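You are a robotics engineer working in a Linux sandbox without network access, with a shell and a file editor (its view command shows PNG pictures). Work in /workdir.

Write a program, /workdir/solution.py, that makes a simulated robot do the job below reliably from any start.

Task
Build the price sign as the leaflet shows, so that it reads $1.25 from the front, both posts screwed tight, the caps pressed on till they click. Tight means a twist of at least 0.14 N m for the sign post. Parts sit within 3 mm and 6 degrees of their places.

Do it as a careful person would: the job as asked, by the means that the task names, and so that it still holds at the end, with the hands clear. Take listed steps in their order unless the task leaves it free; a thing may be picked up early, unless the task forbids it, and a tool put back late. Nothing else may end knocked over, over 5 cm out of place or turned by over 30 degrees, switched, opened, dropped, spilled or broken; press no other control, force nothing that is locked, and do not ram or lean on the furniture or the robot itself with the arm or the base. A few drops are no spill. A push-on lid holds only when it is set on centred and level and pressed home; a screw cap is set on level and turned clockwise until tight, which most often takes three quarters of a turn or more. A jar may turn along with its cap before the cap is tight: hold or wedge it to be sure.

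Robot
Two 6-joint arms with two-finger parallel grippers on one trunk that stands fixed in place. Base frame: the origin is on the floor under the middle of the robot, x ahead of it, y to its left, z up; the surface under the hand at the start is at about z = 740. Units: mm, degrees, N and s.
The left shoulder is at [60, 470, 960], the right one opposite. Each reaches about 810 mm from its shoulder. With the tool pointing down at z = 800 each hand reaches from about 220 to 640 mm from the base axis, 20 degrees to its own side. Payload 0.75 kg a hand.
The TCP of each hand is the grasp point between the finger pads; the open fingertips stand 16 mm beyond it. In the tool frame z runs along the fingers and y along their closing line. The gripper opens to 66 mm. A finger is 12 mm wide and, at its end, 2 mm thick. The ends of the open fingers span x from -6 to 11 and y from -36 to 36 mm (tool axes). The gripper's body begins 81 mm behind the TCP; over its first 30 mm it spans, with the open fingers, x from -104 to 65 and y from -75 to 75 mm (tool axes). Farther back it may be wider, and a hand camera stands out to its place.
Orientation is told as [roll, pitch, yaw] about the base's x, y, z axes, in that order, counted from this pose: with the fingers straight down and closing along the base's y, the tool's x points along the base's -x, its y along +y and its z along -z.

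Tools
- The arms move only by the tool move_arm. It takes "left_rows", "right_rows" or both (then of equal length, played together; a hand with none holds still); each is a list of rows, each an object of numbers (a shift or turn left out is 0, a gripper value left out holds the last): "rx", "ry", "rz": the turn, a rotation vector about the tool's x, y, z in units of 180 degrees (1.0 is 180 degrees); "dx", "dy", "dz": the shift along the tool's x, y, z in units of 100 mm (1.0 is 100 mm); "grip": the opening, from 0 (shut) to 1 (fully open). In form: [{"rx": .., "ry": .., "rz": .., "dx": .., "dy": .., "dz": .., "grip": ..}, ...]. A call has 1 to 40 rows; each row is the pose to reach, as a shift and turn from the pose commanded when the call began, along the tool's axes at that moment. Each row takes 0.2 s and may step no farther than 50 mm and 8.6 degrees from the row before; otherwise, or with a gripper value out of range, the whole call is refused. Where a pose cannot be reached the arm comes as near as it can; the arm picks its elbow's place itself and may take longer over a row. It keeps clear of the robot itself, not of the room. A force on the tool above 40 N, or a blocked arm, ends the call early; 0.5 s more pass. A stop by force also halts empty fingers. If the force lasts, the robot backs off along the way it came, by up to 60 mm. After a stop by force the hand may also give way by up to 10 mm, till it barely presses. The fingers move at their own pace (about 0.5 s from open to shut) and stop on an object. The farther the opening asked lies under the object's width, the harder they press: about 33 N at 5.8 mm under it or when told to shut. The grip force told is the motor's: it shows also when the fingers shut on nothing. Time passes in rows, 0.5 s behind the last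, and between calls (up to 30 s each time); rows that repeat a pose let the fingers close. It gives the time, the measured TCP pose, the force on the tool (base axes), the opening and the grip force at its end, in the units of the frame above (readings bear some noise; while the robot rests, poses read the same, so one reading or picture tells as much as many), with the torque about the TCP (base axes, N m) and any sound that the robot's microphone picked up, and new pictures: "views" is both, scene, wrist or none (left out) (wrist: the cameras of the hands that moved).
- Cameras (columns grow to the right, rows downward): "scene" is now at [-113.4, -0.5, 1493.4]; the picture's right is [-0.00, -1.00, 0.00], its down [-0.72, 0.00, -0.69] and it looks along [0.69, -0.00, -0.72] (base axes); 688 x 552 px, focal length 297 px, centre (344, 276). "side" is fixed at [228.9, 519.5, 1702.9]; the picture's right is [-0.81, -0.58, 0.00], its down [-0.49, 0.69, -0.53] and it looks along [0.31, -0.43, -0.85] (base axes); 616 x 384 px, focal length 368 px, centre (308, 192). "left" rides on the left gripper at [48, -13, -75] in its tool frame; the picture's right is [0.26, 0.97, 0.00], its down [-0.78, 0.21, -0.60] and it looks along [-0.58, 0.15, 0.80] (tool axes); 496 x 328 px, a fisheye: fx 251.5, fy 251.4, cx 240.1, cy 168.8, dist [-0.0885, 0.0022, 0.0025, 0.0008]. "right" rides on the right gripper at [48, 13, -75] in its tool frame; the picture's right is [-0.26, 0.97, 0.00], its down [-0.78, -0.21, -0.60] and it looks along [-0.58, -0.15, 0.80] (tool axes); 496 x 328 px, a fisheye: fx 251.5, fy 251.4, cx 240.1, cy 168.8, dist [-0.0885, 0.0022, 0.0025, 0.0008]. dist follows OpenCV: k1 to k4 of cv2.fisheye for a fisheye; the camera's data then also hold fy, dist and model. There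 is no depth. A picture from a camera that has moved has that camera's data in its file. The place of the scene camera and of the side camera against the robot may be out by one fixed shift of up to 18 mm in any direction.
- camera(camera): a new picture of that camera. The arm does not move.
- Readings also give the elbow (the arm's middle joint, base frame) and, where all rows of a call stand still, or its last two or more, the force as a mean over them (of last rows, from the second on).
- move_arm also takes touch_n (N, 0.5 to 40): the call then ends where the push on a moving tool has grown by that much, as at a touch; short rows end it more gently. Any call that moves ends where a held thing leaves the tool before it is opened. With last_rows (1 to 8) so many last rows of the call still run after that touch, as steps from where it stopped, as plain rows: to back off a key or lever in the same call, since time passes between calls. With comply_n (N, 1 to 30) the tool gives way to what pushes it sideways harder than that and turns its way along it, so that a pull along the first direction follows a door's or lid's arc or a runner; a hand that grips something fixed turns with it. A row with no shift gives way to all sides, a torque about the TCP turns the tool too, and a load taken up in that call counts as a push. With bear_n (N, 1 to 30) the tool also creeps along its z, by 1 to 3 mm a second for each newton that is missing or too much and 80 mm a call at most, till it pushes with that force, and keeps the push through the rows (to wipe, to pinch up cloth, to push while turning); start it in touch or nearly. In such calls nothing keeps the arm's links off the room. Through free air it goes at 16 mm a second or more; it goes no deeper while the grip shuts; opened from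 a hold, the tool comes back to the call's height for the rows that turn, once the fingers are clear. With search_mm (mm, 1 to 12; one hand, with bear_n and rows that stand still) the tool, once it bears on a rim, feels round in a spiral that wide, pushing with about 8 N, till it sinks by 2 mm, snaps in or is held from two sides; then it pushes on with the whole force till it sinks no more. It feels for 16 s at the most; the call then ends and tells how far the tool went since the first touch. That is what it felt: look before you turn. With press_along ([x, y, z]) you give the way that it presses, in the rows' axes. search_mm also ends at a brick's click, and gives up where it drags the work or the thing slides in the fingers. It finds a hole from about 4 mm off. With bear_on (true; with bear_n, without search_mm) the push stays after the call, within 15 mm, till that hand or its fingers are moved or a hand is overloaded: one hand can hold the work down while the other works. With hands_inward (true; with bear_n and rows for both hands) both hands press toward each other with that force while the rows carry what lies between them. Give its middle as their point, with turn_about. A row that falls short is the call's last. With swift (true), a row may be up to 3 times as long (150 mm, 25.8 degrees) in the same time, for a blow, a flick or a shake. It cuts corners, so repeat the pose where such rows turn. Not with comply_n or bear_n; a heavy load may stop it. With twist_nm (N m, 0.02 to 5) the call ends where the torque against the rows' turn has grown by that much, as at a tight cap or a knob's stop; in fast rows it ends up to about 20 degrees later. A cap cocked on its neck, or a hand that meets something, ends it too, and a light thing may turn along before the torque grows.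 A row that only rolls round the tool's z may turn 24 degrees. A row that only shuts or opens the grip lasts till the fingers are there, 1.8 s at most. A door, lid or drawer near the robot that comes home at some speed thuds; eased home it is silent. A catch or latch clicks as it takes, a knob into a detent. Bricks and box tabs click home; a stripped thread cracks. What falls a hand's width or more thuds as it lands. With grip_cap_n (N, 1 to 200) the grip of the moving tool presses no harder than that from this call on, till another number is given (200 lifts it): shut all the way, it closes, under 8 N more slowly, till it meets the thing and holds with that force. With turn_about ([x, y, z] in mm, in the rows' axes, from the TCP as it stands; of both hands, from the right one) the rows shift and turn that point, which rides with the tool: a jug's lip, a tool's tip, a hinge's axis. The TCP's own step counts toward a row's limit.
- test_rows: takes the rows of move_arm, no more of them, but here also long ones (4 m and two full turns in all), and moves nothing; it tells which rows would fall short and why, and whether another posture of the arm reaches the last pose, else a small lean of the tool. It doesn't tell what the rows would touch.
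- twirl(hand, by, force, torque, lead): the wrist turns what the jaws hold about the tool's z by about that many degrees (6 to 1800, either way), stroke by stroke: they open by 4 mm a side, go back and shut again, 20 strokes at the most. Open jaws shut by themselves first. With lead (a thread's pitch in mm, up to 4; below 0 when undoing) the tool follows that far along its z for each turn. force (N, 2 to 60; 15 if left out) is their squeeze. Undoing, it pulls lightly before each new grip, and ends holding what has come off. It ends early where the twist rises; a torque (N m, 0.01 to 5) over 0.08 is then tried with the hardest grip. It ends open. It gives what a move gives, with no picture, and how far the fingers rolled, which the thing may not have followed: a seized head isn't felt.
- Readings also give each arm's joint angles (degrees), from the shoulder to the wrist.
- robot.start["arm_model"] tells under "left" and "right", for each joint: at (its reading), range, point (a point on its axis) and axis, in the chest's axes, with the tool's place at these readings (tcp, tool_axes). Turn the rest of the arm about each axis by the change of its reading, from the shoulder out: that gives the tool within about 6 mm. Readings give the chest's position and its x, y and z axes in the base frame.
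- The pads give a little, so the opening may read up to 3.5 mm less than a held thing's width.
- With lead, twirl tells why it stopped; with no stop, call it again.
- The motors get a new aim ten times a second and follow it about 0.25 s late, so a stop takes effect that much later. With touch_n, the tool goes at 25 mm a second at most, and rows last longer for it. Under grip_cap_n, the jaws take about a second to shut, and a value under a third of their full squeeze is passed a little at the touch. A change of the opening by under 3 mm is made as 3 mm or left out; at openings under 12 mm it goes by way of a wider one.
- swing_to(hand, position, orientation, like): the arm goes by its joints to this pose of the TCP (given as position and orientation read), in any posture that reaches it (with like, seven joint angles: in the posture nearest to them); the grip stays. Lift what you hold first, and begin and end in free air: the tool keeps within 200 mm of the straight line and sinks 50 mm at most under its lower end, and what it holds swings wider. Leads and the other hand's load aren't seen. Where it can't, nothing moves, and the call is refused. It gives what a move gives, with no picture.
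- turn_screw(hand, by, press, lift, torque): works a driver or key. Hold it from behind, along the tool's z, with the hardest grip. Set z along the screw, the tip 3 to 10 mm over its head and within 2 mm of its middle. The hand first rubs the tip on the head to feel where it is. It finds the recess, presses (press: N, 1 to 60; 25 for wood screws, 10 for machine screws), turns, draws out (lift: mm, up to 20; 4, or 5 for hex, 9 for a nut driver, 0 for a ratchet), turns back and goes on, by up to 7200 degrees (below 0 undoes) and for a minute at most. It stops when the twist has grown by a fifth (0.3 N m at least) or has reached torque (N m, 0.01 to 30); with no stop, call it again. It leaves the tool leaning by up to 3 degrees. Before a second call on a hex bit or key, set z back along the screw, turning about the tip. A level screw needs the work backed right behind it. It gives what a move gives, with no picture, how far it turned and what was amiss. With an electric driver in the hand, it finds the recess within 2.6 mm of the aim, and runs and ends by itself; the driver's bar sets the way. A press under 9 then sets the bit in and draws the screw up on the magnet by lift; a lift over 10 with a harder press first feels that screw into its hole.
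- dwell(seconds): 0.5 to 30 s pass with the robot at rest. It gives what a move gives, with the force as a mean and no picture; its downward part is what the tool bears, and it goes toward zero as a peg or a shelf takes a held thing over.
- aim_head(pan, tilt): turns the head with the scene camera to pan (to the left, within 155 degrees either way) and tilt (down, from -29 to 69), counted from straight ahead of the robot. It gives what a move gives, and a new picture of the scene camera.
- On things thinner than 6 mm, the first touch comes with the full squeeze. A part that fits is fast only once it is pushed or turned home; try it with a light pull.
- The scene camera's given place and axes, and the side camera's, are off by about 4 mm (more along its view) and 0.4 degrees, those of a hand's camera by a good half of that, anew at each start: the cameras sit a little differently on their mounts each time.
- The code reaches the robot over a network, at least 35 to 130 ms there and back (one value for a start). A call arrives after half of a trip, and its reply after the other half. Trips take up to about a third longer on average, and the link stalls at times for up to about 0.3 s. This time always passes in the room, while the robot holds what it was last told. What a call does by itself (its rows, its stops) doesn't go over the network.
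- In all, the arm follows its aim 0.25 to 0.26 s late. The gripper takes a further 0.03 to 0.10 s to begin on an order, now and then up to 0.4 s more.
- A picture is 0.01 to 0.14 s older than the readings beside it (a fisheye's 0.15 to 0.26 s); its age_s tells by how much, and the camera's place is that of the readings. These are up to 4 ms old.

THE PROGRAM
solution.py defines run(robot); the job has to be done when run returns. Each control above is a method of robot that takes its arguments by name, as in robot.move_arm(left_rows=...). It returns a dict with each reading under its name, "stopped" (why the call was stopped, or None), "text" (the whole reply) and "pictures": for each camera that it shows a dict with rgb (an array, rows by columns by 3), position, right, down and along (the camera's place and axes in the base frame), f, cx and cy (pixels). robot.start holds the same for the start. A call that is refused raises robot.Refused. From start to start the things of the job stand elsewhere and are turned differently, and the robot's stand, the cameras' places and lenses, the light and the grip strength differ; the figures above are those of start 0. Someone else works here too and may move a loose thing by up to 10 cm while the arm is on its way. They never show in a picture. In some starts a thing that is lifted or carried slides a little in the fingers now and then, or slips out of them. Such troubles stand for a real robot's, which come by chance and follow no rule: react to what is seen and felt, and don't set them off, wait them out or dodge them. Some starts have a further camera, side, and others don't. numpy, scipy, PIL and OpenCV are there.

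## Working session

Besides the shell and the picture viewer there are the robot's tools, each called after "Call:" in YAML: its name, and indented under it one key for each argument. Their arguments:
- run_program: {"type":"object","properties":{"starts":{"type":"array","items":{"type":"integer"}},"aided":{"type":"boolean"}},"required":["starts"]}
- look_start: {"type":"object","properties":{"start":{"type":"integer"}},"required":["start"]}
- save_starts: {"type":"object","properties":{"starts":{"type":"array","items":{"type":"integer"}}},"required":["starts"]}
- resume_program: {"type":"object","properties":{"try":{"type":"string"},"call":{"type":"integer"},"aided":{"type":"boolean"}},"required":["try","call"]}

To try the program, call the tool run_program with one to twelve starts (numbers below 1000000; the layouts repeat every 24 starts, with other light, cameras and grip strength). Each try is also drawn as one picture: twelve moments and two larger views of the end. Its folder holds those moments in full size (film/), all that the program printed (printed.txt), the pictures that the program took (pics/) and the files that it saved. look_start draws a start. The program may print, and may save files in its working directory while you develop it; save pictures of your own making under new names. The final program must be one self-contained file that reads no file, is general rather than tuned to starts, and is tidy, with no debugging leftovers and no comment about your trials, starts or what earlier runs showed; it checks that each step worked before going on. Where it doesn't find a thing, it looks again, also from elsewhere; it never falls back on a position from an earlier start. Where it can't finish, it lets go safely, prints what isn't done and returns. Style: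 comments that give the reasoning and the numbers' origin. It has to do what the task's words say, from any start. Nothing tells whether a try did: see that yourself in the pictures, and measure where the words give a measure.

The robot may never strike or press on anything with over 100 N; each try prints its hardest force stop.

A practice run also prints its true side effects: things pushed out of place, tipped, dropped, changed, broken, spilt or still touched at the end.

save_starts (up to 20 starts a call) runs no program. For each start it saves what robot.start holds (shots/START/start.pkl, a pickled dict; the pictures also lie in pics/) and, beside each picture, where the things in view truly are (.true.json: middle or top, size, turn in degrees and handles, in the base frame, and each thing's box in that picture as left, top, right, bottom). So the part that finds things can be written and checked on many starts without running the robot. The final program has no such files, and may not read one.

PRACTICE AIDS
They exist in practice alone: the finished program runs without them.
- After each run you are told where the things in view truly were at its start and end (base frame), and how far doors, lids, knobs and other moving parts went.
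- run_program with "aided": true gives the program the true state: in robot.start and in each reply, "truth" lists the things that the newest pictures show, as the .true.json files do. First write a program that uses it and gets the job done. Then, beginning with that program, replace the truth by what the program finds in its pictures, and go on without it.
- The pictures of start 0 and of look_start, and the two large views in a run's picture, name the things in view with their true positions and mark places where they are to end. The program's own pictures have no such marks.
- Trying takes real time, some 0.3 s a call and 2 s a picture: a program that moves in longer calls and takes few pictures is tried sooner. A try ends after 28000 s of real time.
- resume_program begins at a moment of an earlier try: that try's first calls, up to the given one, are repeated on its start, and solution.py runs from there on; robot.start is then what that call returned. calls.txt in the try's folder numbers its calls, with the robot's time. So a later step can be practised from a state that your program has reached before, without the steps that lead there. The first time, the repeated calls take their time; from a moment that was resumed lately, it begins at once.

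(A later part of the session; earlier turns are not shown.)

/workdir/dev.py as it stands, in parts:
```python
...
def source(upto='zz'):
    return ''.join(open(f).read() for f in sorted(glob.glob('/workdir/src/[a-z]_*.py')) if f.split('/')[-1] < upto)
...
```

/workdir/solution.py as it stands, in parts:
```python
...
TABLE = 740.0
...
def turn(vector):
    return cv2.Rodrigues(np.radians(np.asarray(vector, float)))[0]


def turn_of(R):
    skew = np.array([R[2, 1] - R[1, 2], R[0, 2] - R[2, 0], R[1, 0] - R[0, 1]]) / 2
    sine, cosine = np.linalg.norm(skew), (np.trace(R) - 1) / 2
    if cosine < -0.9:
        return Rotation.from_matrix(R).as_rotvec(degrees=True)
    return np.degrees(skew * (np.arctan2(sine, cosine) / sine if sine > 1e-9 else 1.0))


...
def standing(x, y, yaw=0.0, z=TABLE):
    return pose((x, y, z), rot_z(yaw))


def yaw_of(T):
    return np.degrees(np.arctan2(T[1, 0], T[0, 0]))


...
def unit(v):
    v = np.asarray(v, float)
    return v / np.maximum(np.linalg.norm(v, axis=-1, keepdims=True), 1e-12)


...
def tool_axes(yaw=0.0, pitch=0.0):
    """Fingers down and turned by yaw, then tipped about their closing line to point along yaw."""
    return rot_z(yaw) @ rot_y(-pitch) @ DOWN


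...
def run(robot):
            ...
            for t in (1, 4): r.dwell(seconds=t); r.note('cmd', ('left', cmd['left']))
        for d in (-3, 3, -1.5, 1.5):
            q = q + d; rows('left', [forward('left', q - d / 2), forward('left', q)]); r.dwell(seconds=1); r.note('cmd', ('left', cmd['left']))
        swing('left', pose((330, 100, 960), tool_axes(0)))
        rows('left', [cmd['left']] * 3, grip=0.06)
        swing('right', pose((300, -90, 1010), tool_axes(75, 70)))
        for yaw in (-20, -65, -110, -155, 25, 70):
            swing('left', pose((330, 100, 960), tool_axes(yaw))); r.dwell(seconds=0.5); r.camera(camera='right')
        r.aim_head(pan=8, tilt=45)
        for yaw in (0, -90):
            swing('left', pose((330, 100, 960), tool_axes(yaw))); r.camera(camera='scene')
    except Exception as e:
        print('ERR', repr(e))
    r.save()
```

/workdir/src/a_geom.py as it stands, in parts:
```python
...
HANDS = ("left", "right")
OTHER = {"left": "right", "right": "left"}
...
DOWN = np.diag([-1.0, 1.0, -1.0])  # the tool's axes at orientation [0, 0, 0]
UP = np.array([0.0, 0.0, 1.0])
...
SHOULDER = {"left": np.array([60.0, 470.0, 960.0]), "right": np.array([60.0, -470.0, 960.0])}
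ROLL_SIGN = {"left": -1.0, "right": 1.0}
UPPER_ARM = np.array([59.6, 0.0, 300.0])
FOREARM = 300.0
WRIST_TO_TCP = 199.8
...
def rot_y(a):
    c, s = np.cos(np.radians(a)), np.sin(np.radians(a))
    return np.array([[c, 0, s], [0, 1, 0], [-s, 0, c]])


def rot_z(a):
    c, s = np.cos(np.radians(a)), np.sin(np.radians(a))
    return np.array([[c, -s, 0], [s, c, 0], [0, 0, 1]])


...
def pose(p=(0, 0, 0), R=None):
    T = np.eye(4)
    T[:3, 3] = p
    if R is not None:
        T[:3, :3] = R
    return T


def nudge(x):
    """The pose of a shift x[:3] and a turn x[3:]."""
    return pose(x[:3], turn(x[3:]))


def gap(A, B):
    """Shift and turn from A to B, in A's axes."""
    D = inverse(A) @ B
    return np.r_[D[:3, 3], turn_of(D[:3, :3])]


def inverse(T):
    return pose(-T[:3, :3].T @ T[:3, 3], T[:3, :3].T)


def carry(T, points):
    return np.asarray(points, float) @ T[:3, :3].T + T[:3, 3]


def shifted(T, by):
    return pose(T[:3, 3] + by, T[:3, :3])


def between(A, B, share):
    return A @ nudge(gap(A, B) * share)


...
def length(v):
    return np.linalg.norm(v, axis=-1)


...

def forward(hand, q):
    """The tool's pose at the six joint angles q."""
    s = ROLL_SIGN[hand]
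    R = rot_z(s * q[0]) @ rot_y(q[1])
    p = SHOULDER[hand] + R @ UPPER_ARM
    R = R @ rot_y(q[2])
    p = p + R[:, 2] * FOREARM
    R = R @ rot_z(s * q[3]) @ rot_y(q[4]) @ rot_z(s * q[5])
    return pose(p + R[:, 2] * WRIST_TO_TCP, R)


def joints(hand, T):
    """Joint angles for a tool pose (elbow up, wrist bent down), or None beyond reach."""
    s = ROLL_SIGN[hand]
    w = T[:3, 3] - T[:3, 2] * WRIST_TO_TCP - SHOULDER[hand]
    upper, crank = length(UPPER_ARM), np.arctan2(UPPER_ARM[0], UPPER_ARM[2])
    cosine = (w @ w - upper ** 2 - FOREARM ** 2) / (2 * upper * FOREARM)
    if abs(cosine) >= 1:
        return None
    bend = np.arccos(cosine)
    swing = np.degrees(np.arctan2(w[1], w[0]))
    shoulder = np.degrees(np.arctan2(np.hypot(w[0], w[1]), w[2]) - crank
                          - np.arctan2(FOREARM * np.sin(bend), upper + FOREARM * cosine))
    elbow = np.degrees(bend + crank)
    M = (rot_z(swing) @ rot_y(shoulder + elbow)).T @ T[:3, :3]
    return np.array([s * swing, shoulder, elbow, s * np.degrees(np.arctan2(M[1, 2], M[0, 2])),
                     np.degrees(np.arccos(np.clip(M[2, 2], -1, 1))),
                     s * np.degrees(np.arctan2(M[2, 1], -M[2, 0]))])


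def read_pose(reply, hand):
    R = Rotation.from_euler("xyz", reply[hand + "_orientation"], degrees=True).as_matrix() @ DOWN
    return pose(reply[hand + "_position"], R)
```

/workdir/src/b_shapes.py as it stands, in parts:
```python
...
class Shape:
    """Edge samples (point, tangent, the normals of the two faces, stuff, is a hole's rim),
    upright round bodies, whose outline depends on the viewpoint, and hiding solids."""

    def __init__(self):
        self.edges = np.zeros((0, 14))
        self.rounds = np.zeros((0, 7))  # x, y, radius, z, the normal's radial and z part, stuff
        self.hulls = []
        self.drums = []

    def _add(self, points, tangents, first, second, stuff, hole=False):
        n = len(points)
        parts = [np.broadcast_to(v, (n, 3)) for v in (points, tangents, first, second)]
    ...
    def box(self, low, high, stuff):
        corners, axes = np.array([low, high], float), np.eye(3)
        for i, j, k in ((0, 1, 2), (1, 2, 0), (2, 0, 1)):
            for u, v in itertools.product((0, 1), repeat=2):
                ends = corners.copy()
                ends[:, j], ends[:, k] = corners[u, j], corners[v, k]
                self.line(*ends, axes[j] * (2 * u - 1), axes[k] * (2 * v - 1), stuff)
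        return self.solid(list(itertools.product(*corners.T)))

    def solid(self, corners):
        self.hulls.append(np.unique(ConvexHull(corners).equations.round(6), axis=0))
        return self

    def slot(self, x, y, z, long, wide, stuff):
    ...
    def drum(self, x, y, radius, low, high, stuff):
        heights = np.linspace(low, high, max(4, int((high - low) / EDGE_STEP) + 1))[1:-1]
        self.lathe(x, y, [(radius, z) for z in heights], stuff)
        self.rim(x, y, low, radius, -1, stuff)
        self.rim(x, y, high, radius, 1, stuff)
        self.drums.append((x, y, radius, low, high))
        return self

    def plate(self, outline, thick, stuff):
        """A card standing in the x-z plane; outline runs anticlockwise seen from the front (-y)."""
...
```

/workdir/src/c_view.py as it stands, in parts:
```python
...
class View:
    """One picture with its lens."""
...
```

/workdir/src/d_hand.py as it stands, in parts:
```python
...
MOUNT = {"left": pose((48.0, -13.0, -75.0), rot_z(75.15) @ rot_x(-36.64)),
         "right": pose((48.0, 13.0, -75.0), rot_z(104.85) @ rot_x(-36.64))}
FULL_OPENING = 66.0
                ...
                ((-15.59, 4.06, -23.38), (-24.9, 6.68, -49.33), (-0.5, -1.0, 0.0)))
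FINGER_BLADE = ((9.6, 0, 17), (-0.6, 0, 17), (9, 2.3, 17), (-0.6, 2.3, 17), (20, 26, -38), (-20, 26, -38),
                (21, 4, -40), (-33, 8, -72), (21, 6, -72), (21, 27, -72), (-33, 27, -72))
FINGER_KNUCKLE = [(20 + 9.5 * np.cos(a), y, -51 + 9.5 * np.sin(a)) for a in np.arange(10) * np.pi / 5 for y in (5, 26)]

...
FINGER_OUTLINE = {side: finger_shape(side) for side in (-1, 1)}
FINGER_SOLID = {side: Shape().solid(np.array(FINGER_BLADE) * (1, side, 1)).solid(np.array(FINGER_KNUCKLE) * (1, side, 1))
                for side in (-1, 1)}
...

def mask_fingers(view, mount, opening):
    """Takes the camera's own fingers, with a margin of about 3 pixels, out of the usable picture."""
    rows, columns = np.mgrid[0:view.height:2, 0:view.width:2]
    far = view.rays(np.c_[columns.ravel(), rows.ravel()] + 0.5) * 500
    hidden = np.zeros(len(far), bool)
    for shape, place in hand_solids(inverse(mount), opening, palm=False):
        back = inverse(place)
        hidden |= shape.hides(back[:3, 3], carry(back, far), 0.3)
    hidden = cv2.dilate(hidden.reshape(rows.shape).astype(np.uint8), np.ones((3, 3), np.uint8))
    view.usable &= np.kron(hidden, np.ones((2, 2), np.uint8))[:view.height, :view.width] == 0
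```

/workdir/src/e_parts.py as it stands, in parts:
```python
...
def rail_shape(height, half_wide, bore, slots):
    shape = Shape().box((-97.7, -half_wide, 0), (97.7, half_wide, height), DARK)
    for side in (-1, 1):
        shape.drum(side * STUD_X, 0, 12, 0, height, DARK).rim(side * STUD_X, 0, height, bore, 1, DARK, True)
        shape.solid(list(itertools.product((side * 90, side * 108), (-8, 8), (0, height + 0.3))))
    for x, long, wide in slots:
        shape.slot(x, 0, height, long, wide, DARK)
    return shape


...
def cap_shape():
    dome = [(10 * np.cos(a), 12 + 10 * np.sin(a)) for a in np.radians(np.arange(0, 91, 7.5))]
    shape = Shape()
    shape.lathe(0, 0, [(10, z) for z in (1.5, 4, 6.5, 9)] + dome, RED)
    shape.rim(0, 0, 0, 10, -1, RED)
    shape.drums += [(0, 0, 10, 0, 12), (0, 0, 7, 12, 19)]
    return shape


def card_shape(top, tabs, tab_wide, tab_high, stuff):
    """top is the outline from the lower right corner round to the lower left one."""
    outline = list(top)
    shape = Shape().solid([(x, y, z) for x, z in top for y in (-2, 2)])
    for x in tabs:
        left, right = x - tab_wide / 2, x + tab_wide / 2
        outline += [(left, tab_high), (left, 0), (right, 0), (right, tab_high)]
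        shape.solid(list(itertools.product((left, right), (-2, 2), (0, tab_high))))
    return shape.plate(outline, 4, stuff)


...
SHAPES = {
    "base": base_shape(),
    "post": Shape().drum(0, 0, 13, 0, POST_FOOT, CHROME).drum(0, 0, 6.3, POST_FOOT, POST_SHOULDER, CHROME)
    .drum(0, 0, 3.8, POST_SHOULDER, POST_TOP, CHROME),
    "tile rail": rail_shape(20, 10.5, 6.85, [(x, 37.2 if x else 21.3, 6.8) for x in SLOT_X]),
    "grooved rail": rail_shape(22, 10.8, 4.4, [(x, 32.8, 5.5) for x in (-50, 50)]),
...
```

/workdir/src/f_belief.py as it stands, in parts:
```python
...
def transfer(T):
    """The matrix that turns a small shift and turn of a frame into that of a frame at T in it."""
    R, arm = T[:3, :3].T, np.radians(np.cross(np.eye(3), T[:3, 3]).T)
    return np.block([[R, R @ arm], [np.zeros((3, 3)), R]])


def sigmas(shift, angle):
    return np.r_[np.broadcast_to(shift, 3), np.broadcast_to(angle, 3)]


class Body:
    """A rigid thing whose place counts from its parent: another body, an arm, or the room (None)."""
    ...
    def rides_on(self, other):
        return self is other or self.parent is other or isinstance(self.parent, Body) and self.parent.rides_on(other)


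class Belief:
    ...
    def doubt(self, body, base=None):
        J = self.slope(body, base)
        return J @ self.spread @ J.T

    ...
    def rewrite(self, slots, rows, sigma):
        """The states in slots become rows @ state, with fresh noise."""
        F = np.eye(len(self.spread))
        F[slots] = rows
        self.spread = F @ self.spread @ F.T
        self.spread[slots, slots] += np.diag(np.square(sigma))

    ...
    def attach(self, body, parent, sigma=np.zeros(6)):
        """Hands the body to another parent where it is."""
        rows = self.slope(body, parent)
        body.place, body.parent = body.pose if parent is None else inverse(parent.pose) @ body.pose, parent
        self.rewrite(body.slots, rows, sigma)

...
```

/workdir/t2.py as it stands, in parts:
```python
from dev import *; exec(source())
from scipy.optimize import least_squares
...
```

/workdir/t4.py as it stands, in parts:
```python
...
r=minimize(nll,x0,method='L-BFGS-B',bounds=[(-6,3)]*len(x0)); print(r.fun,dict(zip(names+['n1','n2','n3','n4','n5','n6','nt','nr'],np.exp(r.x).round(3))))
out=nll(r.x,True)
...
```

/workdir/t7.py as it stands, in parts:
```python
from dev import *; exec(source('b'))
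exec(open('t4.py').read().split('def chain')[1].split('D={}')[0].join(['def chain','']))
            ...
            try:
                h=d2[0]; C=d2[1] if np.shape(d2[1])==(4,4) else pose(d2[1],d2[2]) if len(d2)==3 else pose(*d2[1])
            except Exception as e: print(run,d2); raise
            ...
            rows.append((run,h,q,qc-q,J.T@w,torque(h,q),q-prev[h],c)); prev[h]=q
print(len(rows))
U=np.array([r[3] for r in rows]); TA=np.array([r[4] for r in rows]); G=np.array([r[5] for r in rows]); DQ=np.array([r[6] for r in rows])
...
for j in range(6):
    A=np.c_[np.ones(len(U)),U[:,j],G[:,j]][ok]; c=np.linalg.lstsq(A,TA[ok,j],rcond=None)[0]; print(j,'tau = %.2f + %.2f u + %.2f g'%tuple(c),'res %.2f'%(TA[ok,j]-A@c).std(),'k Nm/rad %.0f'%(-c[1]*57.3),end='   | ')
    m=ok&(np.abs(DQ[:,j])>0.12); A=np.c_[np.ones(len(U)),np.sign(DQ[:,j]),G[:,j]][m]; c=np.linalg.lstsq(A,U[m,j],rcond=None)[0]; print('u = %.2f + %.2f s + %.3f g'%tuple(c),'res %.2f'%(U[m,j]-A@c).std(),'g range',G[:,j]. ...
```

```bash
cd /workdir && sed -i 's/C=d2\[1\] if np.shape(d2\[1\])==(4,4) else pose(d2\[1\],d2\[2\]) if len(d2)==3 else pose(\*d2\[1\])/C=pose(*d2[1]) if isinstance(d2[1],tuple) else d2[1]/' t7.py && python t7.py
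```

```text
169
0 tau = -0.01 + -0.29 u + 0.00 g res 0.30 k Nm/rad 17   | u = 0.00 + 0.11 s + 0.000 g res 0.12 g range 0.0 0.0
1 tau = -1.38 + -1.06 u + 0.12 g res 0.77 k Nm/rad 61   | u = 0.33 + 0.74 s + -0.204 g res 0.16 g range 1.6 8.5
2 tau = -3.84 + -3.81 u + 0.69 g res 1.08 k Nm/rad 218   | u = -1.30 + 0.40 s + 0.238 g res 0.23 g range 3.2 3.8
3 tau = -0.01 + -0.36 u + -0.77 g res 0.13 k Nm/rad 21   | u = 0.02 + 0.10 s + -1.341 g res 0.15 g range -0.3 0.3
4 tau = 0.09 + 0.43 u + 0.11 g res 1.18 k Nm/rad -25   | u = -0.00 + 0.18 s + -0.774 g res 0.19 g range -0.5 0.3
5 tau = -0.01 + -0.05 u + -0.00 g res 0.04 k Nm/rad 3   | u = -0.03 + 0.17 s + 0.000 g res 0.20 g range -0.0 0.0
```

```bash
cd /workdir && python - <<'EOF'
p='src/a_geom.py'; s=open(p).read()
a=s.index('def forward(hand, q):'); b=s.index('def joints(hand, T):')
s=s[:a]+'''def links(hand, q):
    """The poses of the upper arm, the forearm and the tool at the six joint angles q."""
    s = ROLL_SIGN[hand]
    upper = pose(SHOULDER[hand], rot_z(s * q[0]) @ rot_y(q[1]))
    fore = upper @ pose(UPPER_ARM, rot_y(q[2]) @ rot_z(s * q[3]))
    return upper, fore, fore @ pose(UP * FOREARM, rot_y(q[4]) @ rot_z(s * q[5])) @ pose(UP * WRIST_TO_TCP)


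def forward(hand, q):
    return links(hand, q)[2]


def jacobian(hand, q):
    """The tool's shift and turn, in its own axes, for a degree of each joint."""
    s, (upper, fore, tool) = ROLL_SIGN[hand], links(hand, q)
    wrist = carry(fore, UP * FOREARM)
    axes = np.array([s * UP, upper[:3, 1], upper[:3, 1], s * fore[:3, 2], fore[:3, 1], s * tool[:3, 2]])
    levers = tool[:3, 3] - np.array([upper[:3, 3], upper[:3, 3], fore[:3, 3], wrist, wrist, wrist])
    return np.c_[np.radians(np.cross(axes, levers)) @ tool[:3, :3], axes @ tool[:3, :3]].T


'''+s[b:]
open(p,'w').write(s)

p='src/b_shapes.py'; s=open(p).read()
s=s.replace('''    upright round bodies, whose outline depends on the viewpoint, and hiding solids."""''','''    upright round bodies, whose outline depends on the viewpoint, and the solids that hide and collide."""''')
s=s.replace('''        self.drums = []

''','''        self.drums = []
        self.skin = np.zeros((0, 3))  # points on the solids

''',1)
s=s.replace('''        return self.solid(list(itertools.product(*corners.T)))

    def solid(self, corners):
        self.hulls.append(np.unique(ConvexHull(corners).equations.round(6), axis=0))
        return self
''','''        return self.block(*corners.T)

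    def block(self, xs, ys, zs, step=6.0):
        return self.solid(list(itertools.product(xs, ys, zs)), step)

    def solid(self, corners, step=6.0):
        hull = ConvexHull(corners)
        self.hulls.append(np.unique(hull.equations.round(6), axis=0))
        pairs = {tuple(sorted(pair)) for face in hull.simplices for pair in itertools.combinations(face, 2)}
        for a, b in hull.points[np.array(sorted(pairs))]:
            self._cover(np.linspace(a, b, int(length(b - a) / step) + 2))
        return self

    def pillar(self, x, y, radius, low, high):
        self.drums.append((x, y, radius, low, high))
        self._cover([(x + radius * np.cos(a), y + radius * np.sin(a), z) for a in np.arange(12) * np.pi / 6
                     for z in np.linspace(low, high, int((high - low) / 8) + 2)])
        return self

    def _cover(self, points):
        self.skin = np.unique(np.vstack([self.skin, points]).round(3), axis=0)
        self.low, self.high = self.skin.min(0), self.skin.max(0)
''')
s=s.replace('''        self.drums.append((x, y, radius, low, high))
        return self

    def plate''','''        return self.pillar(x, y, radius, low, high)

    def plate''')
s=s.rstrip('\n')+'''

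    def distance(self, points, far):
        """A lower bound of the points' least distance from the solids, at most far."""
        points = points[np.all((points > self.low - far) & (points < self.high + far), 1)]
        if not len(points):
            return far
        found = [(points @ faces[:, :3].T + faces[:, 3]).max(1).min() for faces in self.hulls]
        for x, y, radius, low, high in self.drums:
            found.append(np.maximum(length(points[:, :2] - (x, y)) - radius,
                                    np.abs(points[:, 2] - (low + high) / 2) - (high - low) / 2).min())
        return min(far, *found)


def clearance(ours, theirs, far):
    """The least distance, at most far, between two lists of (shape, pose)."""
    if not ours or not theirs:
        return far
    centres = np.array([carry(T, (shape.low + shape.high) / 2) for shape, T in theirs])
    radii = np.array([length(shape.high - shape.low) / 2 for shape, _ in theirs])
    for shape, T in ours:
        back = inverse(T)
        outside = np.maximum(np.maximum(shape.low - carry(back, centres), carry(back, centres) - shape.high), 0)
        for i in np.flatnonzero(length(outside) - radii < far):
            other, there = theirs[i][0], back @ theirs[i][1]
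            far = min(shape.distance(carry(there, other.skin), far), other.distance(carry(inverse(there), shape.skin), far))
            if far <= 0:
                return far
    return far


'''
open(p,'w').write(s)

p='src/d_hand.py'; s=open(p).read()
a=s.index('FINGER_BLADE ='); b=s.index('FINGER_KNUCKLE')
s=s[:a]+'''FINGER_BLADE = ((9.6, 0, 17), (-0.6, 0, 17), (9, 2.3, 17), (-0.6, 2.3, 17), (20, 26, -38), (-20, 26, -38),
                (21, 4, -40), (-33, 8, -72), (21, 6, -72), (21, 27, -72), (-33, 27, -72))
'''+s[b:]
a=s.index('FINGER_SOLID ='); b=s.index('def mask_fingers')
s=s[:a]+'''FINGER_SOLID = {side: Shape().solid(np.array(FINGER_BLADE) * (1, side, 1), 8).solid(
    np.array(FINGER_KNUCKLE) * (1, side, 1), 12) for side in (-1, 1)}
# Behind the fingers: their bar, the motor, the bracket that stands out, and the wrist.
PALM_SOLID = (Shape().block((-25, 22), (-75, 75), (-111, -77), 12).block((-40, 20), (-20, 20), (-140, -85), 20)
              .block((-107, -40), (-26, 26), (-133, -92), 14).block((-32, 32), (-32, 32), (-228, -140), 20))
LENS_SOLID = Shape().block((-17, 17), (-17, 17), (-20, 8), 12)
UPPER_ARM_SOLID = Shape().block((-35, 35), (-45, 45), (-30, 330), 30).block((0, 90), (-50, 50), (265, 335), 30)
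FOREARM_SOLID = Shape().block((-28, 28), (-36, 36), (0, FOREARM + 20), 20)


def finger_solids(tool, opening):
    return [(FINGER_SOLID[side], tool @ pose((0, side * opening / 2, 0))) for side in (-1, 1)]


def hand_solids(hand, tool, opening):
    return finger_solids(tool, opening) + [(PALM_SOLID, tool), (LENS_SOLID, tool @ pose(MOUNT[hand][:3, 3]))]


'''+s[b:]
s=s.replace('hand_solids(inverse(mount), opening, palm=False)','finger_solids(inverse(mount), opening)')
open(p,'w').write(s)
p='src/e_parts.py'; s=open(p).read()
s=s.replace('''shape.solid(list(itertools.product((side * 90, side * 108), (-8, 8), (0, height + 0.3))))''','''shape.block((side * 90, side * 108), (-8, 8), (0, height + 0.3))''')
s=s.replace('''    shape.drums += [(0, 0, 10, 0, 12), (0, 0, 7, 12, 19)]
    return shape
''','''    return shape.pillar(0, 0, 10, 0, 12).pillar(0, 0, 7, 12, 19)
''')
s=s.replace('shape.solid(list(itertools.product((left, right), (-2, 2), (0, tab_high))))','shape.block((left, right), (-2, 2), (0, tab_high))')
open(p,'w').write(s)
EOF
cat > src/g_arm.py <<'EOF'
# ---------------------------------------------------------------------------
# The arms: where they truly are, and how to bring them somewhere.
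# ---------------------------------------------------------------------------

# How far an arm is off its readings, from fitting pictures in many postures: joint offsets, their
# change with the angle (sine, cosine), the gears' play, the arm's foot, and the tool's seat.
PLAY = np.array([0.04, 0.04, 0.04, 0.22, 0.08, 0.26])
ARM_SIGMAS = np.r_[0.7, 0.7, 0.8, 1.5, 1.4, 1.6, np.full(12, 0.2), PLAY, sigmas(4.5, 0.2), sigmas(0.5, 0.2)]
# A moving joint trails its command by this many degrees (friction).
FRICTION = np.array([0.13, 0.74, 0.40, 0.10, 0.20, 0.16])
# The joints' ranges, less a reserve; the elbow and the wrist are kept off their straight postures.
LOWEST = np.array([-150.0, -95.0, 26.0, -168.0, 18.0, -168.0])
HIGHEST = np.array([150.0, 67.0, 168.0, 168.0, 120.0, 168.0])


class Stuck(Exception):
    """A step did not work; the caller looks again and retries."""


def sag(hand, q):
    """What the command must differ from q to bear the arm's weight; fitted to moves in free air."""
    J = jacobian(hand, q)
    down = -forward(hand, q)[2, :3]
    levers = down @ (J[:3] + np.radians(np.cross(J[3:].T, -110 * UP)).T) * 57.3  # of the hand's middle, mm
    return np.array([0, -0.0028, -0.0015, -0.012, -0.007, 0]) * levers


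class Arm:
    def __init__(self, hand):
        self.hand = hand
        self.errors = np.zeros(len(ARM_SIGMAS))
        self.q = self.command = self.opening = self.slots = self.camera = None
        self.offset = np.zeros(6)  # what sag() misses, learnt from the last moves
        self.held = None

    def bent(self, q):
        e, a = self.errors, np.radians(q)
        return q + e[:6] + e[6:12] * np.sin(a) + e[12:18] * np.cos(a) + e[18:24]

    def pose_at(self, q):
        foot = pose(SHOULDER[self.hand])
        return (foot @ nudge(self.errors[24:30]) @ inverse(foot) @ forward(self.hand, self.bent(q))
                @ nudge(self.errors[30:]))

    def refresh(self):
        self.pose = self.pose_at(self.q)

    def slope(self, size):
        J, a = jacobian(self.hand, self.bent(self.q)), np.radians(self.q)
        rows = np.zeros((6, size))
        rows[:, self.slots] = np.c_[J, J * np.sin(a), J * np.cos(a), J,
                                    transfer(shifted(self.pose, -SHOULDER[self.hand])), np.eye(6)]
        return rows

    def correct(self, step):
        self.errors = self.errors + step
        self.refresh()

    def aim(self, T, rounds=2):
        """The joint readings at which the tool is truly at T, or None if that is out of reach."""
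        read = T
        for _ in range(rounds):
            q = joints(self.hand, read)
            if q is None:
                return None
            read = read @ inverse(self.pose_at(q)) @ T
        return joints(self.hand, read)

    def solids(self, q=None, opening=None):
        q = self.q if q is None else q
        upper, fore, _ = links(self.hand, q)
        return (hand_solids(self.hand, self.pose_at(q), self.opening if opening is None else opening)
                + [(FOREARM_SOLID, fore), (UPPER_ARM_SOLID, upper)])


def reserve(q):
    """Degrees left to the nearest joint limit; below 0 if the posture is not to be used."""
    return -1.0 if q is None else float(np.minimum(q - LOWEST, HIGHEST - q).min())


def row_of(start, T):
    return dict(zip(("dx", "dy", "dz", "rx", "ry", "rz"), (gap(start, T) / sigmas(100.0, 180.0)).tolist()))


class Rig:
    """The robot's controls, with the arms' state kept up to date."""

    def __init__(self, robot):
        self.robot, self.belief = robot, Belief()
        self.arms = {hand: Arm(hand) for hand in HANDS}
        self.left, self.right = self.arms.values()
        for arm in self.arms.values():
            self.belief.add(arm, ARM_SIGMAS)
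            arm.camera = self.belief.add(Body("camera", MOUNT[arm.hand], arm), sigmas((1.6, 1.3, 2.8), 0.25))
        self.read(robot.start)

    def other(self, arm):
        return self.arms[OTHER[arm.hand]]

    def read(self, reply):
        self.reply = reply
        for arm in self.arms.values():
            q = joints(arm.hand, read_pose(reply, arm.hand))
            told = np.delete(reply[arm.hand + "_joint angles"], 2)
            if q is None or np.abs(q - told).max() > 3:
                q = told
            if arm.q is not None:
                # A joint that has moved may have crossed its play.
                kept = np.exp(-np.maximum(np.abs(q - arm.q) - 0.1, 0) / 1.0)
                slots = slice(arm.slots.start + 18, arm.slots.start + 24)
                self.belief.rewrite(slots, np.eye(len(self.belief.spread))[slots] * kept[:, None],
                                    PLAY * np.sqrt(1 - kept ** 2))
                arm.errors[18:24] *= kept
            arm.q, arm.opening = q, reply[arm.hand + "_grip_width"]
            arm.refresh()
        return reply

    def call(self, name, **arguments):
        return self.read(getattr(self.robot, name)(**arguments))

    def swing(self, arm, q):
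        """A move by the joints through free air; after it the commanded pose is known."""
        arm.command = T = forward(arm.hand, q + sag(arm.hand, q))
        self.call("swing_to", hand=arm.hand, position=T[:3, 3].tolist(), like=np.insert(q, 2, 0).tolist(),
                  orientation=Rotation.from_matrix(T[:3, :3] @ DOWN).as_euler("xyz", degrees=True).tolist())

    def play(self, arm, commands, opening=None, **options):
        """Sends commanded poses as rows. Gives why the call stopped, or None."""
        for first in range(0, len(commands), 40):
            part = commands[first:first + 40]
            rows = [row_of(arm.command, T) for T in part]
            if opening is not None:
                rows[0]["grip"] = float(np.clip(opening / FULL_OPENING, 0, 1))
            reply = self.call("move_arm", **{arm.hand + "_rows": rows}, **options)
            arm.command = read_pose(reply, arm.hand) if reply["stopped"] else part[-1]
            if reply["stopped"]:
                return reply["stopped"]
        return None

    def follow(self, arm, path, speed, opening=None, **options):
        """Goes along joint postures at about speed mm/s, easing in and out. The command leads each joint
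        by its sag and by its friction in the direction it moves, so that the arm arrives where asked."""
        hand, path = arm.hand, np.array([arm.q, *path])
        poses = [forward(hand, q) for q in path]
        steps = np.array([gap(A, B) for A, B in zip(poses, poses[1:])])
        # In rows of 0.2 s; a degree counts as 5 mm, which keeps the turns within the rows' limit.
        rows = np.r_[0, np.cumsum(np.maximum(length(steps[:, :3]), 5 * length(steps[:, 3:])) + 1e-6)] / (0.2 * speed)
        count = int(np.ceil(rows[-1] + min(rows[-1], 2.0)))
        ease = np.minimum(np.arange(count) + 1, np.arange(count, 0, -1)).clip(max=3)
        way = np.array([np.interp(np.cumsum(ease) / ease.sum() * rows[-1], rows, column) for column in path.T]).T
        commanded = joints(hand, arm.command)
        lead = np.zeros(6) if commanded is None else commanded - arm.q - sag(hand, arm.q) - arm.offset
        lead, turned, commands, moving = np.clip(lead, -FRICTION, FRICTION), arm.q.copy(), [], np.zeros(6, bool)
        for q in way:
            moves = np.abs(q - turned) > 0.05
            lead, turned = np.where(moves, np.sign(q - turned) * FRICTION, lead), np.where(moves, q, turned)
            moving |= moves
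            commands.append(forward(hand, q + sag(hand, q) + arm.offset + lead))
        stopped = self.play(arm, in_steps(arm.command, commands), opening, **options)
        miss = path[-1] - arm.q
        if not stopped and not options and np.abs(miss).max() < 2.0:
            # Half of a miss is the scatter of single moves, so only half is learnt.
            arm.offset = np.clip(arm.offset + 0.5 * miss * moving, -2.5, 2.5)
        return stopped

    def line(self, arm, goal, start=None, step=12.0):
        """Postures along the straight way to a true tool pose, or None if one is out of reach."""
        start = arm.pose if start is None else start
        way = gap(start, goal)
        count = int(max(length(way[:3]), 3 * length(way[3:])) / step) + 1
        path = [arm.aim(between(start, goal, (i + 1) / count)) for i in range(count)]
        return None if any(reserve(q) < -6 or q is None for q in path) else path

    def slide(self, arm, goal, speed=60.0, opening=None, **options):
        path = self.line(arm, goal)
        if path is None:
            raise Stuck("a straight move is out of reach")
        return self.follow(arm, path, speed, opening, **options)

    def grip(self, arm, opening, **options):
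        return self.play(arm, [arm.command] * 2, opening, **options)


def in_steps(start, commands):
    """The same commands, with rows put in between where a step would be too long for one."""
    rows = []
    for T in commands:
        way = gap(start, T)
        count = int(max(length(way[:3]) / 48, length(way[3:]) / 8.3)) + 1
        rows += [between(start, T, (i + 1) / count) for i in range(count)]
        start = T
    return rows


EOF
cat > t8.py <<'EOF'
src=open('t7.py').read().split('print(len(rows))')[0].replace("source('b')","source()"); exec(src)
U=np.array([r[3] for r in rows]); DQ=np.array([r[6] for r in rows]); S=np.array([sag(r[1],r[2]) for r in rows]); ok=np.abs(U).max(1)<4
for j in range(6):
    m=ok&(np.abs(DQ[:,j])>0.12); A=np.c_[np.ones(len(U)),np.sign(DQ[:,j]),S[:,j]][m]; c=np.linalg.lstsq(A,U[m,j],rcond=None)[0]; print('u = %.2f + %.2f s + %.3f sag'%tuple(c),'res %.2f'%(U[m,j]-A@c).std(),'direct res',(U[m,j]-S[m,j]-FRICTION[j]*np.sign(DQ[m,j])).mean().round(2),(U[m,j]-S[m,j]-FRICTION[j]*np.sign(DQ[m,j])).std().round(2),S[:,j].min(),S[:,j].max())
a=Arm('left'); a.errors=np.random.randn(36)*ARM_SIGMAS; a.q=np.array([30,10,80,20,60,10.]); a.slots=slice(0,36); a.refresh(); J=a.slope(36); T=a.pose
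N=[]
for i in range(36):
    a.correct(np.eye(36)[i]*.01); N.append(gap(T,a.pose)*100); a.correct(-np.eye(36)[i]*.01)
print(np.abs(np.array(N).T-J).max(), a.aim(T)-a.q, gap(T,a.pose_at(a.aim(T))), len(PALM_SOLID.skin), len(FINGER_SOLID[1].skin), {k:len(v.skin) for k,v in SHAPES.items()})
EOF
python t8.py
```

```text
u = 0.00 + 0.11 s + 0.000 sag res 0.12 direct res -0.0 0.12 -0.0 -0.0
u = 0.77 + 0.74 s + 1.422 sag res 0.16 direct res 0.28 0.2 -1.5384791199744727 -0.5381766095634714
u = -1.59 + 0.40 s + -2.596 sag res 0.22 direct res -0.01 0.23 -0.4759897630517679 -0.4091267013871808
u = 0.02 + 0.10 s + 0.989 sag res 0.15 direct res 0.02 0.15 -0.4184281955490638 0.4061552683020136
u = -0.00 + 0.18 s + 0.978 sag res 0.19 direct res -0.0 0.19 -0.233421192293081 0.3973274128914888
u = -0.03 + 0.17 s + 0.000 sag res 0.20 direct res -0.03 0.2 -0.0 -0.0
0.1048052908044994 [-0. -0. -0.  0.  0. -0.] [-0. -0. -0.  0. -0.  0.] 340 210 {'base': 536, 'post': 288, 'tile rail': 520, 'grooved rail': 522, 'tile': 146, 'point tile': 126, 'cap': 60, 'header card': 631, 'foot card': 316, 'rack': 708, 'stand': 362}
```

```bash
cd /workdir && python - <<'EOF'
p='src/g_arm.py'; s=open(p).read()
s=s.replace("return np.array([0, -0.0028, -0.0015, -0.012, -0.007, 0]) * levers","return np.array([0, -0.004, -0.0015, -0.012, -0.007, 0]) * levers + (0, 0.77, 0, 0, 0, 0)")
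open(p,'w').write(s)
EOF
cat > src/h_room.py <<'EOF'
# ---------------------------------------------------------------------------
# The room: what is in the way, free paths, and looking.
# ---------------------------------------------------------------------------

# The robot's own deck, the wall on the left, and the leaflets that lean back behind the kit.
FIXTURES = [(Shape().block((-400, 185), (-700, 700), (600, 835), 60), pose()),
            (Shape().block((-400, 1100), (725, 800), (600, 1600), 200), pose()),
            (Shape().solid([(x, y, z) for x, z in ((748, TABLE), (1000, TABLE), (880, 1015), (1000, 1015))
                            for y in (-280, 400)], 60), pose())]
NEIGHBOUR_KIT = Shape().block((270, 1000), (-330, 330), (0, 150), 60)  # in the tile rack's frame
POST_SURROUND = Shape().pillar(0, 0, 40, 0, POST_TOP + 10)
REST = {hand: joints(hand, pose((265, -ROLL_SIGN[hand] * 430, 1040), tool_axes())) for hand in HANDS}


class Room(Rig):
    def __init__(self, robot):
        super().__init__(robot)
        self.bodies = []

    def add(self, kind, place, sigma, parent=None):
        self.bodies.append(self.belief.add(Body(kind, place, parent), sigma))
        return self.bodies[-1]

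    def all(self, *kinds):
        return [body for body in self.bodies if body.kind in kinds]

    def obstacles(self, arm, skip=(), wary=False, other_arm=True):
        """What the arm must not touch. Wary, it gives the standing posts, which tip easily, a wide berth."""
        found = FIXTURES + [(NEIGHBOUR_KIT, rack.pose) for rack in self.all("rack")]
        for body in self.bodies:
            if body not in skip and not body.rides_on(arm) and (other_arm or not body.rides_on(self.other(arm))):
                loose_post = wary and body.kind == "post" and body.parent is None
                found.append((POST_SURROUND if loose_post else body.shape, body.pose))
        return found + self.other(arm).solids() if other_arm else found

    def room(self, arm, q, obstacles, far, opening=None, load=True):
        """The clearance of the arm, and of what it holds, in a posture."""
        solids = arm.solids(q, opening)
        if load and arm.held is not None:
            solids.append((arm.held.shape, arm.pose_at(q) @ arm.held.place))
        return clearance(solids, obstacles, min(far, above_table(solids)))

    def free(self, arm, path, obstacles, margin, ends):
        """Whether a path of postures keeps the margin; near its ends it may be as tight as they are."""
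        points = np.array([forward(arm.hand, q)[:3, 3] for q in path])
        travel = np.r_[0, np.cumsum(length(np.diff(points, axis=0)) + 2 * np.abs(np.diff(path, axis=0)).max(1))]
        needed = np.minimum(margin, np.minimum(ends[0] + 0.1 * travel, ends[1] + 0.1 * (travel[-1] - travel)) - 2)
        order = sorted(range(len(path)), key=lambda i: i % 4)
        return all(self.room(arm, path[i], obstacles, margin) >= needed[i] for i in order)

    def route(self, arm, goal, wary):
        """Postures from here to the goal, by way of postures that lift the hand as little as will do."""
        obstacles, margin = self.obstacles(arm, wary=wary), 35 if wary else 14
        ends = [self.room(arm, q, obstacles, margin) for q in (arm.q, goal)]
        if wary and min(ends) < 0:
            obstacles = self.obstacles(arm)
            ends = [self.room(arm, q, obstacles, margin) for q in (arm.q, goal)]
        lifts = (0, 40, 80, 130, 190, 260)
        starts, goals = ({lift: raised(arm.hand, q, lift) for lift in lifts} for q in (arm.q, goal))
        for first, second in sorted(itertools.product(lifts, lifts), key=sum):
            if starts[first] is not None and goals[second] is not None:
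                path = joint_line(arm.hand, [arm.q, starts[first], goals[second], goal])
                if self.free(arm, path, obstacles, margin, ends):
                    return path[1:]
        return None

    def travel(self, arm, goal, opening=None):
        """Goes to a posture or a true tool pose by a free path."""
        if goal is not None and np.ndim(goal) == 2:
            goal = arm.aim(goal)
        if goal is None:
            raise Stuck("a pose is out of reach")
        path = self.route(arm, goal, True) or self.route(arm, goal, False)
        other = self.other(arm)
        if path is None and np.abs(other.q - REST[other.hand]).max() > 5 and other.held is None:
            self.withdraw(other)
            path = self.route(arm, goal, True) or self.route(arm, goal, False)
        if path is None:
            raise Stuck("no free path for the %s arm" % arm.hand)
        stopped = self.follow(arm, path, 150 if arm.held else 200, opening)
        if stopped:
            raise Stuck("the %s arm was stopped: %s" % (arm.hand, stopped))

    def withdraw(self, arm):
        path = self.route(arm, REST[arm.hand], True) or self.route(arm, REST[arm.hand], False)
        if path is None or self.follow(arm, path, 200):
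            raise Stuck("the %s arm could not withdraw" % arm.hand)

    def picture(self, arm):
        view = View(self.robot.camera(camera=arm.hand)["pictures"][arm.hand])
        mask_fingers(view, arm.camera.place, arm.opening)
        return view

    def hiders(self, camera, body):
        found = [(other.shape, other.pose) for other in self.bodies if other is not body and not other.lost]
        for arm in self.arms.values():
            if arm is not camera.parent:
                found += [solid for solid in arm.solids() if solid[0] is not LENS_SOLID]
        return found + FIXTURES[:1]

    def look(self, *arms):
        """Takes a picture with each of these hands and fits all that they show.
        Gives for each body in view the best share of its outline that was found."""
        self.call("dwell", seconds=0.5)
        shares = {}
        for arm, view in [(arm, self.picture(arm)) for arm in arms]:
            for body, share in self.study(view, arm.camera).items():
                shares[body] = max(share, shares.get(body, 0.0))
        return shares

    def study(self, view, camera, far=480):
        back, shares = inverse(camera.pose), {}
        near = [body for body in self.bodies if not body.lost and length((back @ body.pose)[:3, 3]) < far]
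        # Large, plain things first: once they have placed the camera, small ones are not mistaken.
        for body in sorted(near, key=lambda body: FITTING_ORDER.index(body.kind)):
            share = self.belief.fit(view, camera, body, self.hiders(camera, body))
            if share is not None:
                shares[body] = share
        return shares

    def calibrate_camera(self, arm):
        """The open fingers show how the camera sits on the hand."""
        view = View(self.robot.camera(camera=arm.hand)["pictures"][arm.hand])
        fingers = Shape()
        fingers.edges = np.vstack([FINGER_OUTLINE[side].edges + np.eye(14)[1] * side * arm.opening / 2
                                   for side in (-1, 1)])
        hand = self.belief.add(Body("fingers", pose(), arm), np.zeros(6))
        self.belief.fit(view, arm.camera, hand, [], fingers)


FITTING_ORDER = ["base", "rack", "stand", "header card", "tile rail", "grooved rail", "foot card", "tile",
                 "point tile", "cap", "post"]


def above_table(solids):
    return min(np.min(shape.skin @ T[2, :3]) + T[2, 3] for shape, T in solids) - TABLE


def raised(hand, q, by):
    """The posture with the tool so much higher, and drawn in as far as the arm's reach requires."""
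    T = forward(hand, q)
    inward = unit((SHOULDER[hand] - T[:3, 3] + T[:3, 2] * WRIST_TO_TCP) * (1, 1, 0))
    for share in (0, 0.25, 0.5, 1):
        lifted = joints(hand, shifted(T, by * (UP + share * inward))) if by else q
        if lifted is not None and reserve(lifted) >= min(0, reserve(q)) and np.abs(lifted - q).max() < 100:
            return lifted
    return None


def joint_line(hand, corners):
    path = [corners[0]]
    for a, b in zip(corners, corners[1:]):
        span = np.abs(b - a) @ (9, 9, 7, 2.5, 3.5, 1.8)  # about how many mm the hand's far points move
        if span > 1e-6:
            path += list(np.linspace(a, b, int(span / 22) + 2)[1:])
    return path if len(path) > 1 else path * 2


EOF
cat > src/rec.py <<'EOF'
# ---- development only ----
import pickle, zlib, time, traceback, os, base64, sys
np.set_printoptions(precision=2, suppress=True, linewidth=220)
LOG = open('log.txt', 'w')
def log(*a):
    print(*a, file=LOG); LOG.flush()
class Recorder:
    def __init__(s, robot, n=0):
        s._r = robot; s.start = robot.start; s.Refused = robot.Refused; s.log = [('start', {}, robot.start)]; s.n = n; s.clock = 0; s.truth = {}
    def __getattr__(s, name):
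        f = getattr(s._r, name)
        def g(**kw):
            s.n += 1
            r = f(**kw); s.log.append((name, kw, r)); s.clock = r.get('clock', s.clock)
            opts = {k: v for k, v in kw.items() if not k.endswith('_rows') and k not in ('like', 'position', 'orientation', 'seconds', 'camera')}
            if r.get('stopped') or (opts and name not in ('swing_to', 'aim_head')):
                known = ('clock', 'left_', 'right_', 'chest', 'head pan', 'truth')
                h = kw.get('hand', 'left' if 'left_rows' in kw else 'right')
                log(f'  #{s.n} t={s.clock} {name} {opts} -> p{r.get(h + "_position")} o{r.get(h + "_orientation")} F{r.get(h + "_contact_force")} T{r.get(h + "_torque")} w{r.get(h + "_grip_width")} |', ' / '.join(l for l in r['text'].split('\n') if not l.startswith(known))[:600])
            elif 'sound' in r.get('text', '') or 'heard' in r.get('text', ''):
                log(f'  #{s.n} SOUND', [l for l in r['text'].split('\n') if 'sound' in l or 'heard' in l])
            return r
        return g
    def note(s, tag, data): s.log.append(('note', tag, data))
    def save(s):
        open('log.pkz', 'wb').write(zlib.compress(pickle.dumps(s.log), 1))
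def dev_draw(view, outlines, scale=2, gamma=0.7):
    im = (255 * (view.rgb[..., ::-1] / 255) ** gamma).astype(np.uint8)
    im = cv2.resize(im, None, fx=scale, fy=scale, interpolation=cv2.INTER_CUBIC)
    for o, good in outlines:
        if not len(o.pixels): continue
        ok = (o.weights * (np.abs(o.offsets) < 1.0)).max(1) > 0.15
        for p, g in zip(o.pixels, ok):
            cv2.circle(im, tuple(np.round(((p + .5) * scale - .5) * 16).astype(int)), 11, ((0, 255, 0) if g else (255, 0, 255)) if good else (255, 255, 0), -1, cv2.LINE_AA, 4)
    return im[::-1, ::-1] if view.dist is not None else im
def dev_state(job):
    return dict(arms={h: (a.q.copy(), a.opening, a.pose.copy(), a.camera.pose.copy()) for h, a in job.arms.items()}, bodies=[(b.kind, b.pose.copy(), b.lost) for b in job.bodies])
def dev_patch():
    fit0, study0 = Belief.fit, Room.study
    DR = []
    def fit(self, view, camera, body, *a, **k):
        self.outline = None; self.surprise = 0; before = inverse(camera.pose) @ body.pose
        share = fit0(self, view, camera, body, *a, **k)
        if share is not None: DR.append((body, share, self.outline, self.surprise, length(gap(before, inverse(camera.pose) @ body.pose)[:3])))
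        return share
    def study(self, view, camera, *a, **k):
        DR.clear(); t = time.process_time(); out = study0(self, view, camera, *a, **k); r = self.robot
        name = getattr(camera.parent, 'hand', 'scene'); n = getattr(view, 'n', r.n)
        log(f'  look #{n} {name} {time.process_time() - t:.1f}s:', ', '.join(f'{b.kind} {s:.2f}/{len(o.pixels)} s{u:.1f} d{d:.1f}' for b, s, o, u, d in DR))
        os.makedirs('dbg', exist_ok=True); cv2.imwrite(f'dbg/{n:04d}_{name}.jpg', dev_draw(view, [(o, s >= 0.45) for b, s, o, u, d in DR]))
        r.note('look', (n, name, dev_state(self)))
        return out
    picture0 = Room.picture
    def picture(self, arm):
        v = picture0(self, arm); v.n = self.robot.n; return v
    Belief.fit, Room.study, Room.picture = fit, study, picture
def dev_dump(job, tag):
    r = job.robot; job.robot = None; reply = job.reply; job.reply = {k: v for k, v in reply.items() if k != 'pictures'}
    shapes = [b.shape for b in job.bodies]; job.belief.outline = None
    for b in job.bodies: b.shape = None
    import io
    class P(pickle.Pickler):
        def reducer_override(self, o):
            if type(o).__name__ in ('Body', 'Arm', 'Belief') : return (dict, (), None, None, iter([('__class__', type(o).__name__)] + list(o.__dict__.items())))
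            return NotImplemented
    f = io.BytesIO(); P(f).dump(dict(job.__dict__)); os.makedirs('ck', exist_ok=True)
    open(f'ck/{r.n:04d}_{tag.replace(" ", "_")}.pkl', 'wb').write(f.getvalue())
    for b, s in zip(job.bodies, shapes): b.shape = s
    job.robot, job.reply = r, reply; log(f'== checkpoint {tag} at call {r.n} t={r.clock}')
def dev_load(cls, robot, blob):
    seen = {}
    def build(o):
        if id(o) in seen: return seen[id(o)]
        if isinstance(o, dict) and '__class__' in o:
            new = seen[id(o)] = object.__new__(globals()[o['__class__']])
            new.__dict__.update({k: build(v) for k, v in o.items() if k != '__class__'})
            if o['__class__'] == 'Body': new.shape = SHAPES.get(new.kind)
            return new
        if isinstance(o, dict): return {build(k): build(v) for k, v in o.items()}
        if isinstance(o, (list, tuple, set)): return type(o)(build(v) for v in o)
        return o
    raw = pickle.loads(blob); job = object.__new__(cls); job.__dict__.update(build(raw)); job.robot = robot
    return job
RESUME = None
EOF
cat > mk.py <<'EOF'
# mk.py script.py [checkpoint.pkl]: development solution.py
import sys, base64, zlib
from dev import source
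s = source() + open('/workdir/src/rec.py').read()
if len(sys.argv) > 2:
    s += "RESUME = (%d, zlib.decompress(base64.b64decode(%r)))\n" % (int(sys.argv[2].split('/')[-1][:4]), base64.b64encode(zlib.compress(open(sys.argv[2], 'rb').read())))
s += open(sys.argv[1]).read()
open('/workdir/solution.py', 'w').write(s); compile(s, 'solution.py', 'exec'); print(len(s))
EOF
cat > exlib.py <<'EOF'
KINDS = {'sign base': 'base', 'sign post': 'post', 'post cap': 'cap', 'tile rail': 'tile rail', 'grooved rail': 'grooved rail'}
def ex_init(r):
    R = Room(r); rng = np.random.default_rng(1)
    for a in R.arms.values(): R.swing(a, REST[a.hand])
    for a in R.arms.values(): R.calibrate_camera(a)
    r.aim_head(pan=0, tilt=48); tr = r.camera(camera='scene')['truth']
    for t in tr:
        x, y, _ = t['centre']; n = t['name']
        if n in KINDS: R.add(KINDS[n], standing(x + rng.normal() * 3, y + rng.normal() * 3, t['yaw']), sigmas((5, 5, 0), (0, 0, 2 if n[-1] in 'el' else 0)))
        if n == 'five tile':
            rack = R.add('rack', standing(588, y - 78, -90), sigmas((5, 5, 0), (0, 0, 1)))
            for p, w in RACK_PLACES.items(): R.add('tile' if w > 30 else 'point tile', pose(p), sigmas((.4, .3, .2), (1, .4, .5)), rack)
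        if n == 'red header card':
            st = R.add('stand', standing(638, y, -90), sigmas((5, 5, 0), (0, 0, 1)))
            R.add('header card', pose((0, 22, 5)), sigmas((2, 2, 1), (1.5, .4, .5)), st); R.add('foot card', pose((0, -22, 5)), sigmas((2, 2, 1), (1.5, .4, .5)), st)
    return R
def show(R, tag=''):
    log(tag, '; '.join(f'{b.kind} {b.pose[:3, 3].round(1)} {yaw_of(b.pose):.1f}' for b in R.bodies if b.kind in ('base', 'post', 'cap', 'tile rail', 'grooved rail')))
def werr(A, B): return np.r_[B[:3, 3] - A[:3, 3], turn_of(B[:3, :3] @ A[:3, :3].T)]
def servo(R, arm, goal, tol=0.6, tries=5):
    for i in range(tries):
        e = werr(goal(), arm.pose); log('    servo', e)
        if length(e[:2]) < tol and abs(e[2]) < 2 and length(e[3:]) < 0.6: return
        R.slide(arm, goal(), 40)
    log('    servo end', werr(goal(), arm.pose))
def ex_take(R, arm, body, grip, wide, back=45, lift=30, axis=None):
    goal = lambda: body.pose @ grip
    pre = lambda: goal() @ pose((0, 0, -back))
    R.travel(arm, pre(), opening=66); R.look(arm); R.slide(arm, pre(), 60); R.look(arm)
    R.slide(arm, goal(), 50, opening=wide); servo(R, arm, goal, 0.8, 3)
    R.grip(arm, 0); log('  gripped', arm.opening, R.reply[arm.hand + '_grasp_force'])
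    R.belief.attach(body, arm, sigmas(0.8, 1.0)); arm.held = body
    R.slide(arm, shifted(arm.pose, UP * lift), 50); R.look(arm); log('  in hand', gap(inverse(grip), body.place), np.sqrt(np.diag(R.belief.doubt(body, arm))))
def main(body):
    def run(robot):
        dev_patch(); r = Recorder(robot, RESUME[0] if RESUME else 0); R = None
        try:
            R = dev_load(Room, r, RESUME[1]) if RESUME else ex_init(r)
            body(R, r)
        except Exception: log(traceback.format_exc())
        r.save()
    return run
EOF
cat > ex2.py <<'EOF'
exec_marker = 0
def body(R, r):
    L, Rt = R.left, R.right
    for p, yaw, pitch in (((330, 250, 1020), -30, 0), ((480, 340, 930), 0, 10), ((470, 420, 900), -25, 30), ((470, 260, 880), 25, 35), ((380, 180, 990), -70, 0)):
        R.travel(L, pose(p, tool_axes(yaw, pitch))); R.look(L); show(R)
    base = R.all('base')[0]; post = min(R.all('post'), key=lambda b: b.pose[0, 3])
    g = inverse(post.pose) @ pose(post.pose[:3, 3] + UP * 95, tool_axes(-60))
    ex_take(R, L, post, g, 40, back=75, lift=45)
    side = max((-1, 1), key=lambda s: carry(base.pose, (s * STUD_X, STUD_Y, 0))[1])
    def over(h):
        def goal():
            T = pose((0, 0, 0), tool_axes(-90)); P = T @ post.place; ax = np.cross(P[:3, 2], UP); T = pose((0, 0, 0), turn(np.degrees(ax))) @ T
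            return shifted(T, carry(base.pose, (side * STUD_X, STUD_Y, h)) - (T @ post.place)[:3, 3])
        return goal
    R.travel(L, over(45)()); R.travel(Rt, pose((300, 20, 850), tool_axes(62, 60))); R.look(L, Rt); show(R)
    R.slide(L, over(33)(), 40); R.look(L, Rt); log('doubt', np.sqrt(np.diag(R.belief.doubt(post, base)))); servo(R, L, over(33)); dev_dump(R, 'over stud')
    for h in (28, 23, 18, 13):
        R.slide(L, over(h)(), 20, touch_n=12); log('down', h, gap(base.pose @ pose((side * STUD_X, STUD_Y, 0)), post.pose)[:3], R.reply['left_contact_force'])
    R.look(L, Rt); dev_dump(R, 'down')
    R.play(L, [L.command] * 5, bear_n=8, search_mm=4); log('search', gap(base.pose @ pose((side * STUD_X, STUD_Y, 0)), post.pose)[:3])
    R.look(L, Rt); dev_dump(R, 'searched')
    R.call('twirl', hand='left', by=720, force=30, torque=0.2, lead=1.5); L.held = None; R.belief.attach(post, None, sigmas(3, 1)); R.look(L, Rt); show(R)
run = main(body)
EOF
cat exlib.py ex2.py > /tmp/ex.py; python mk.py /tmp/ex.py
```

```text
63177
```

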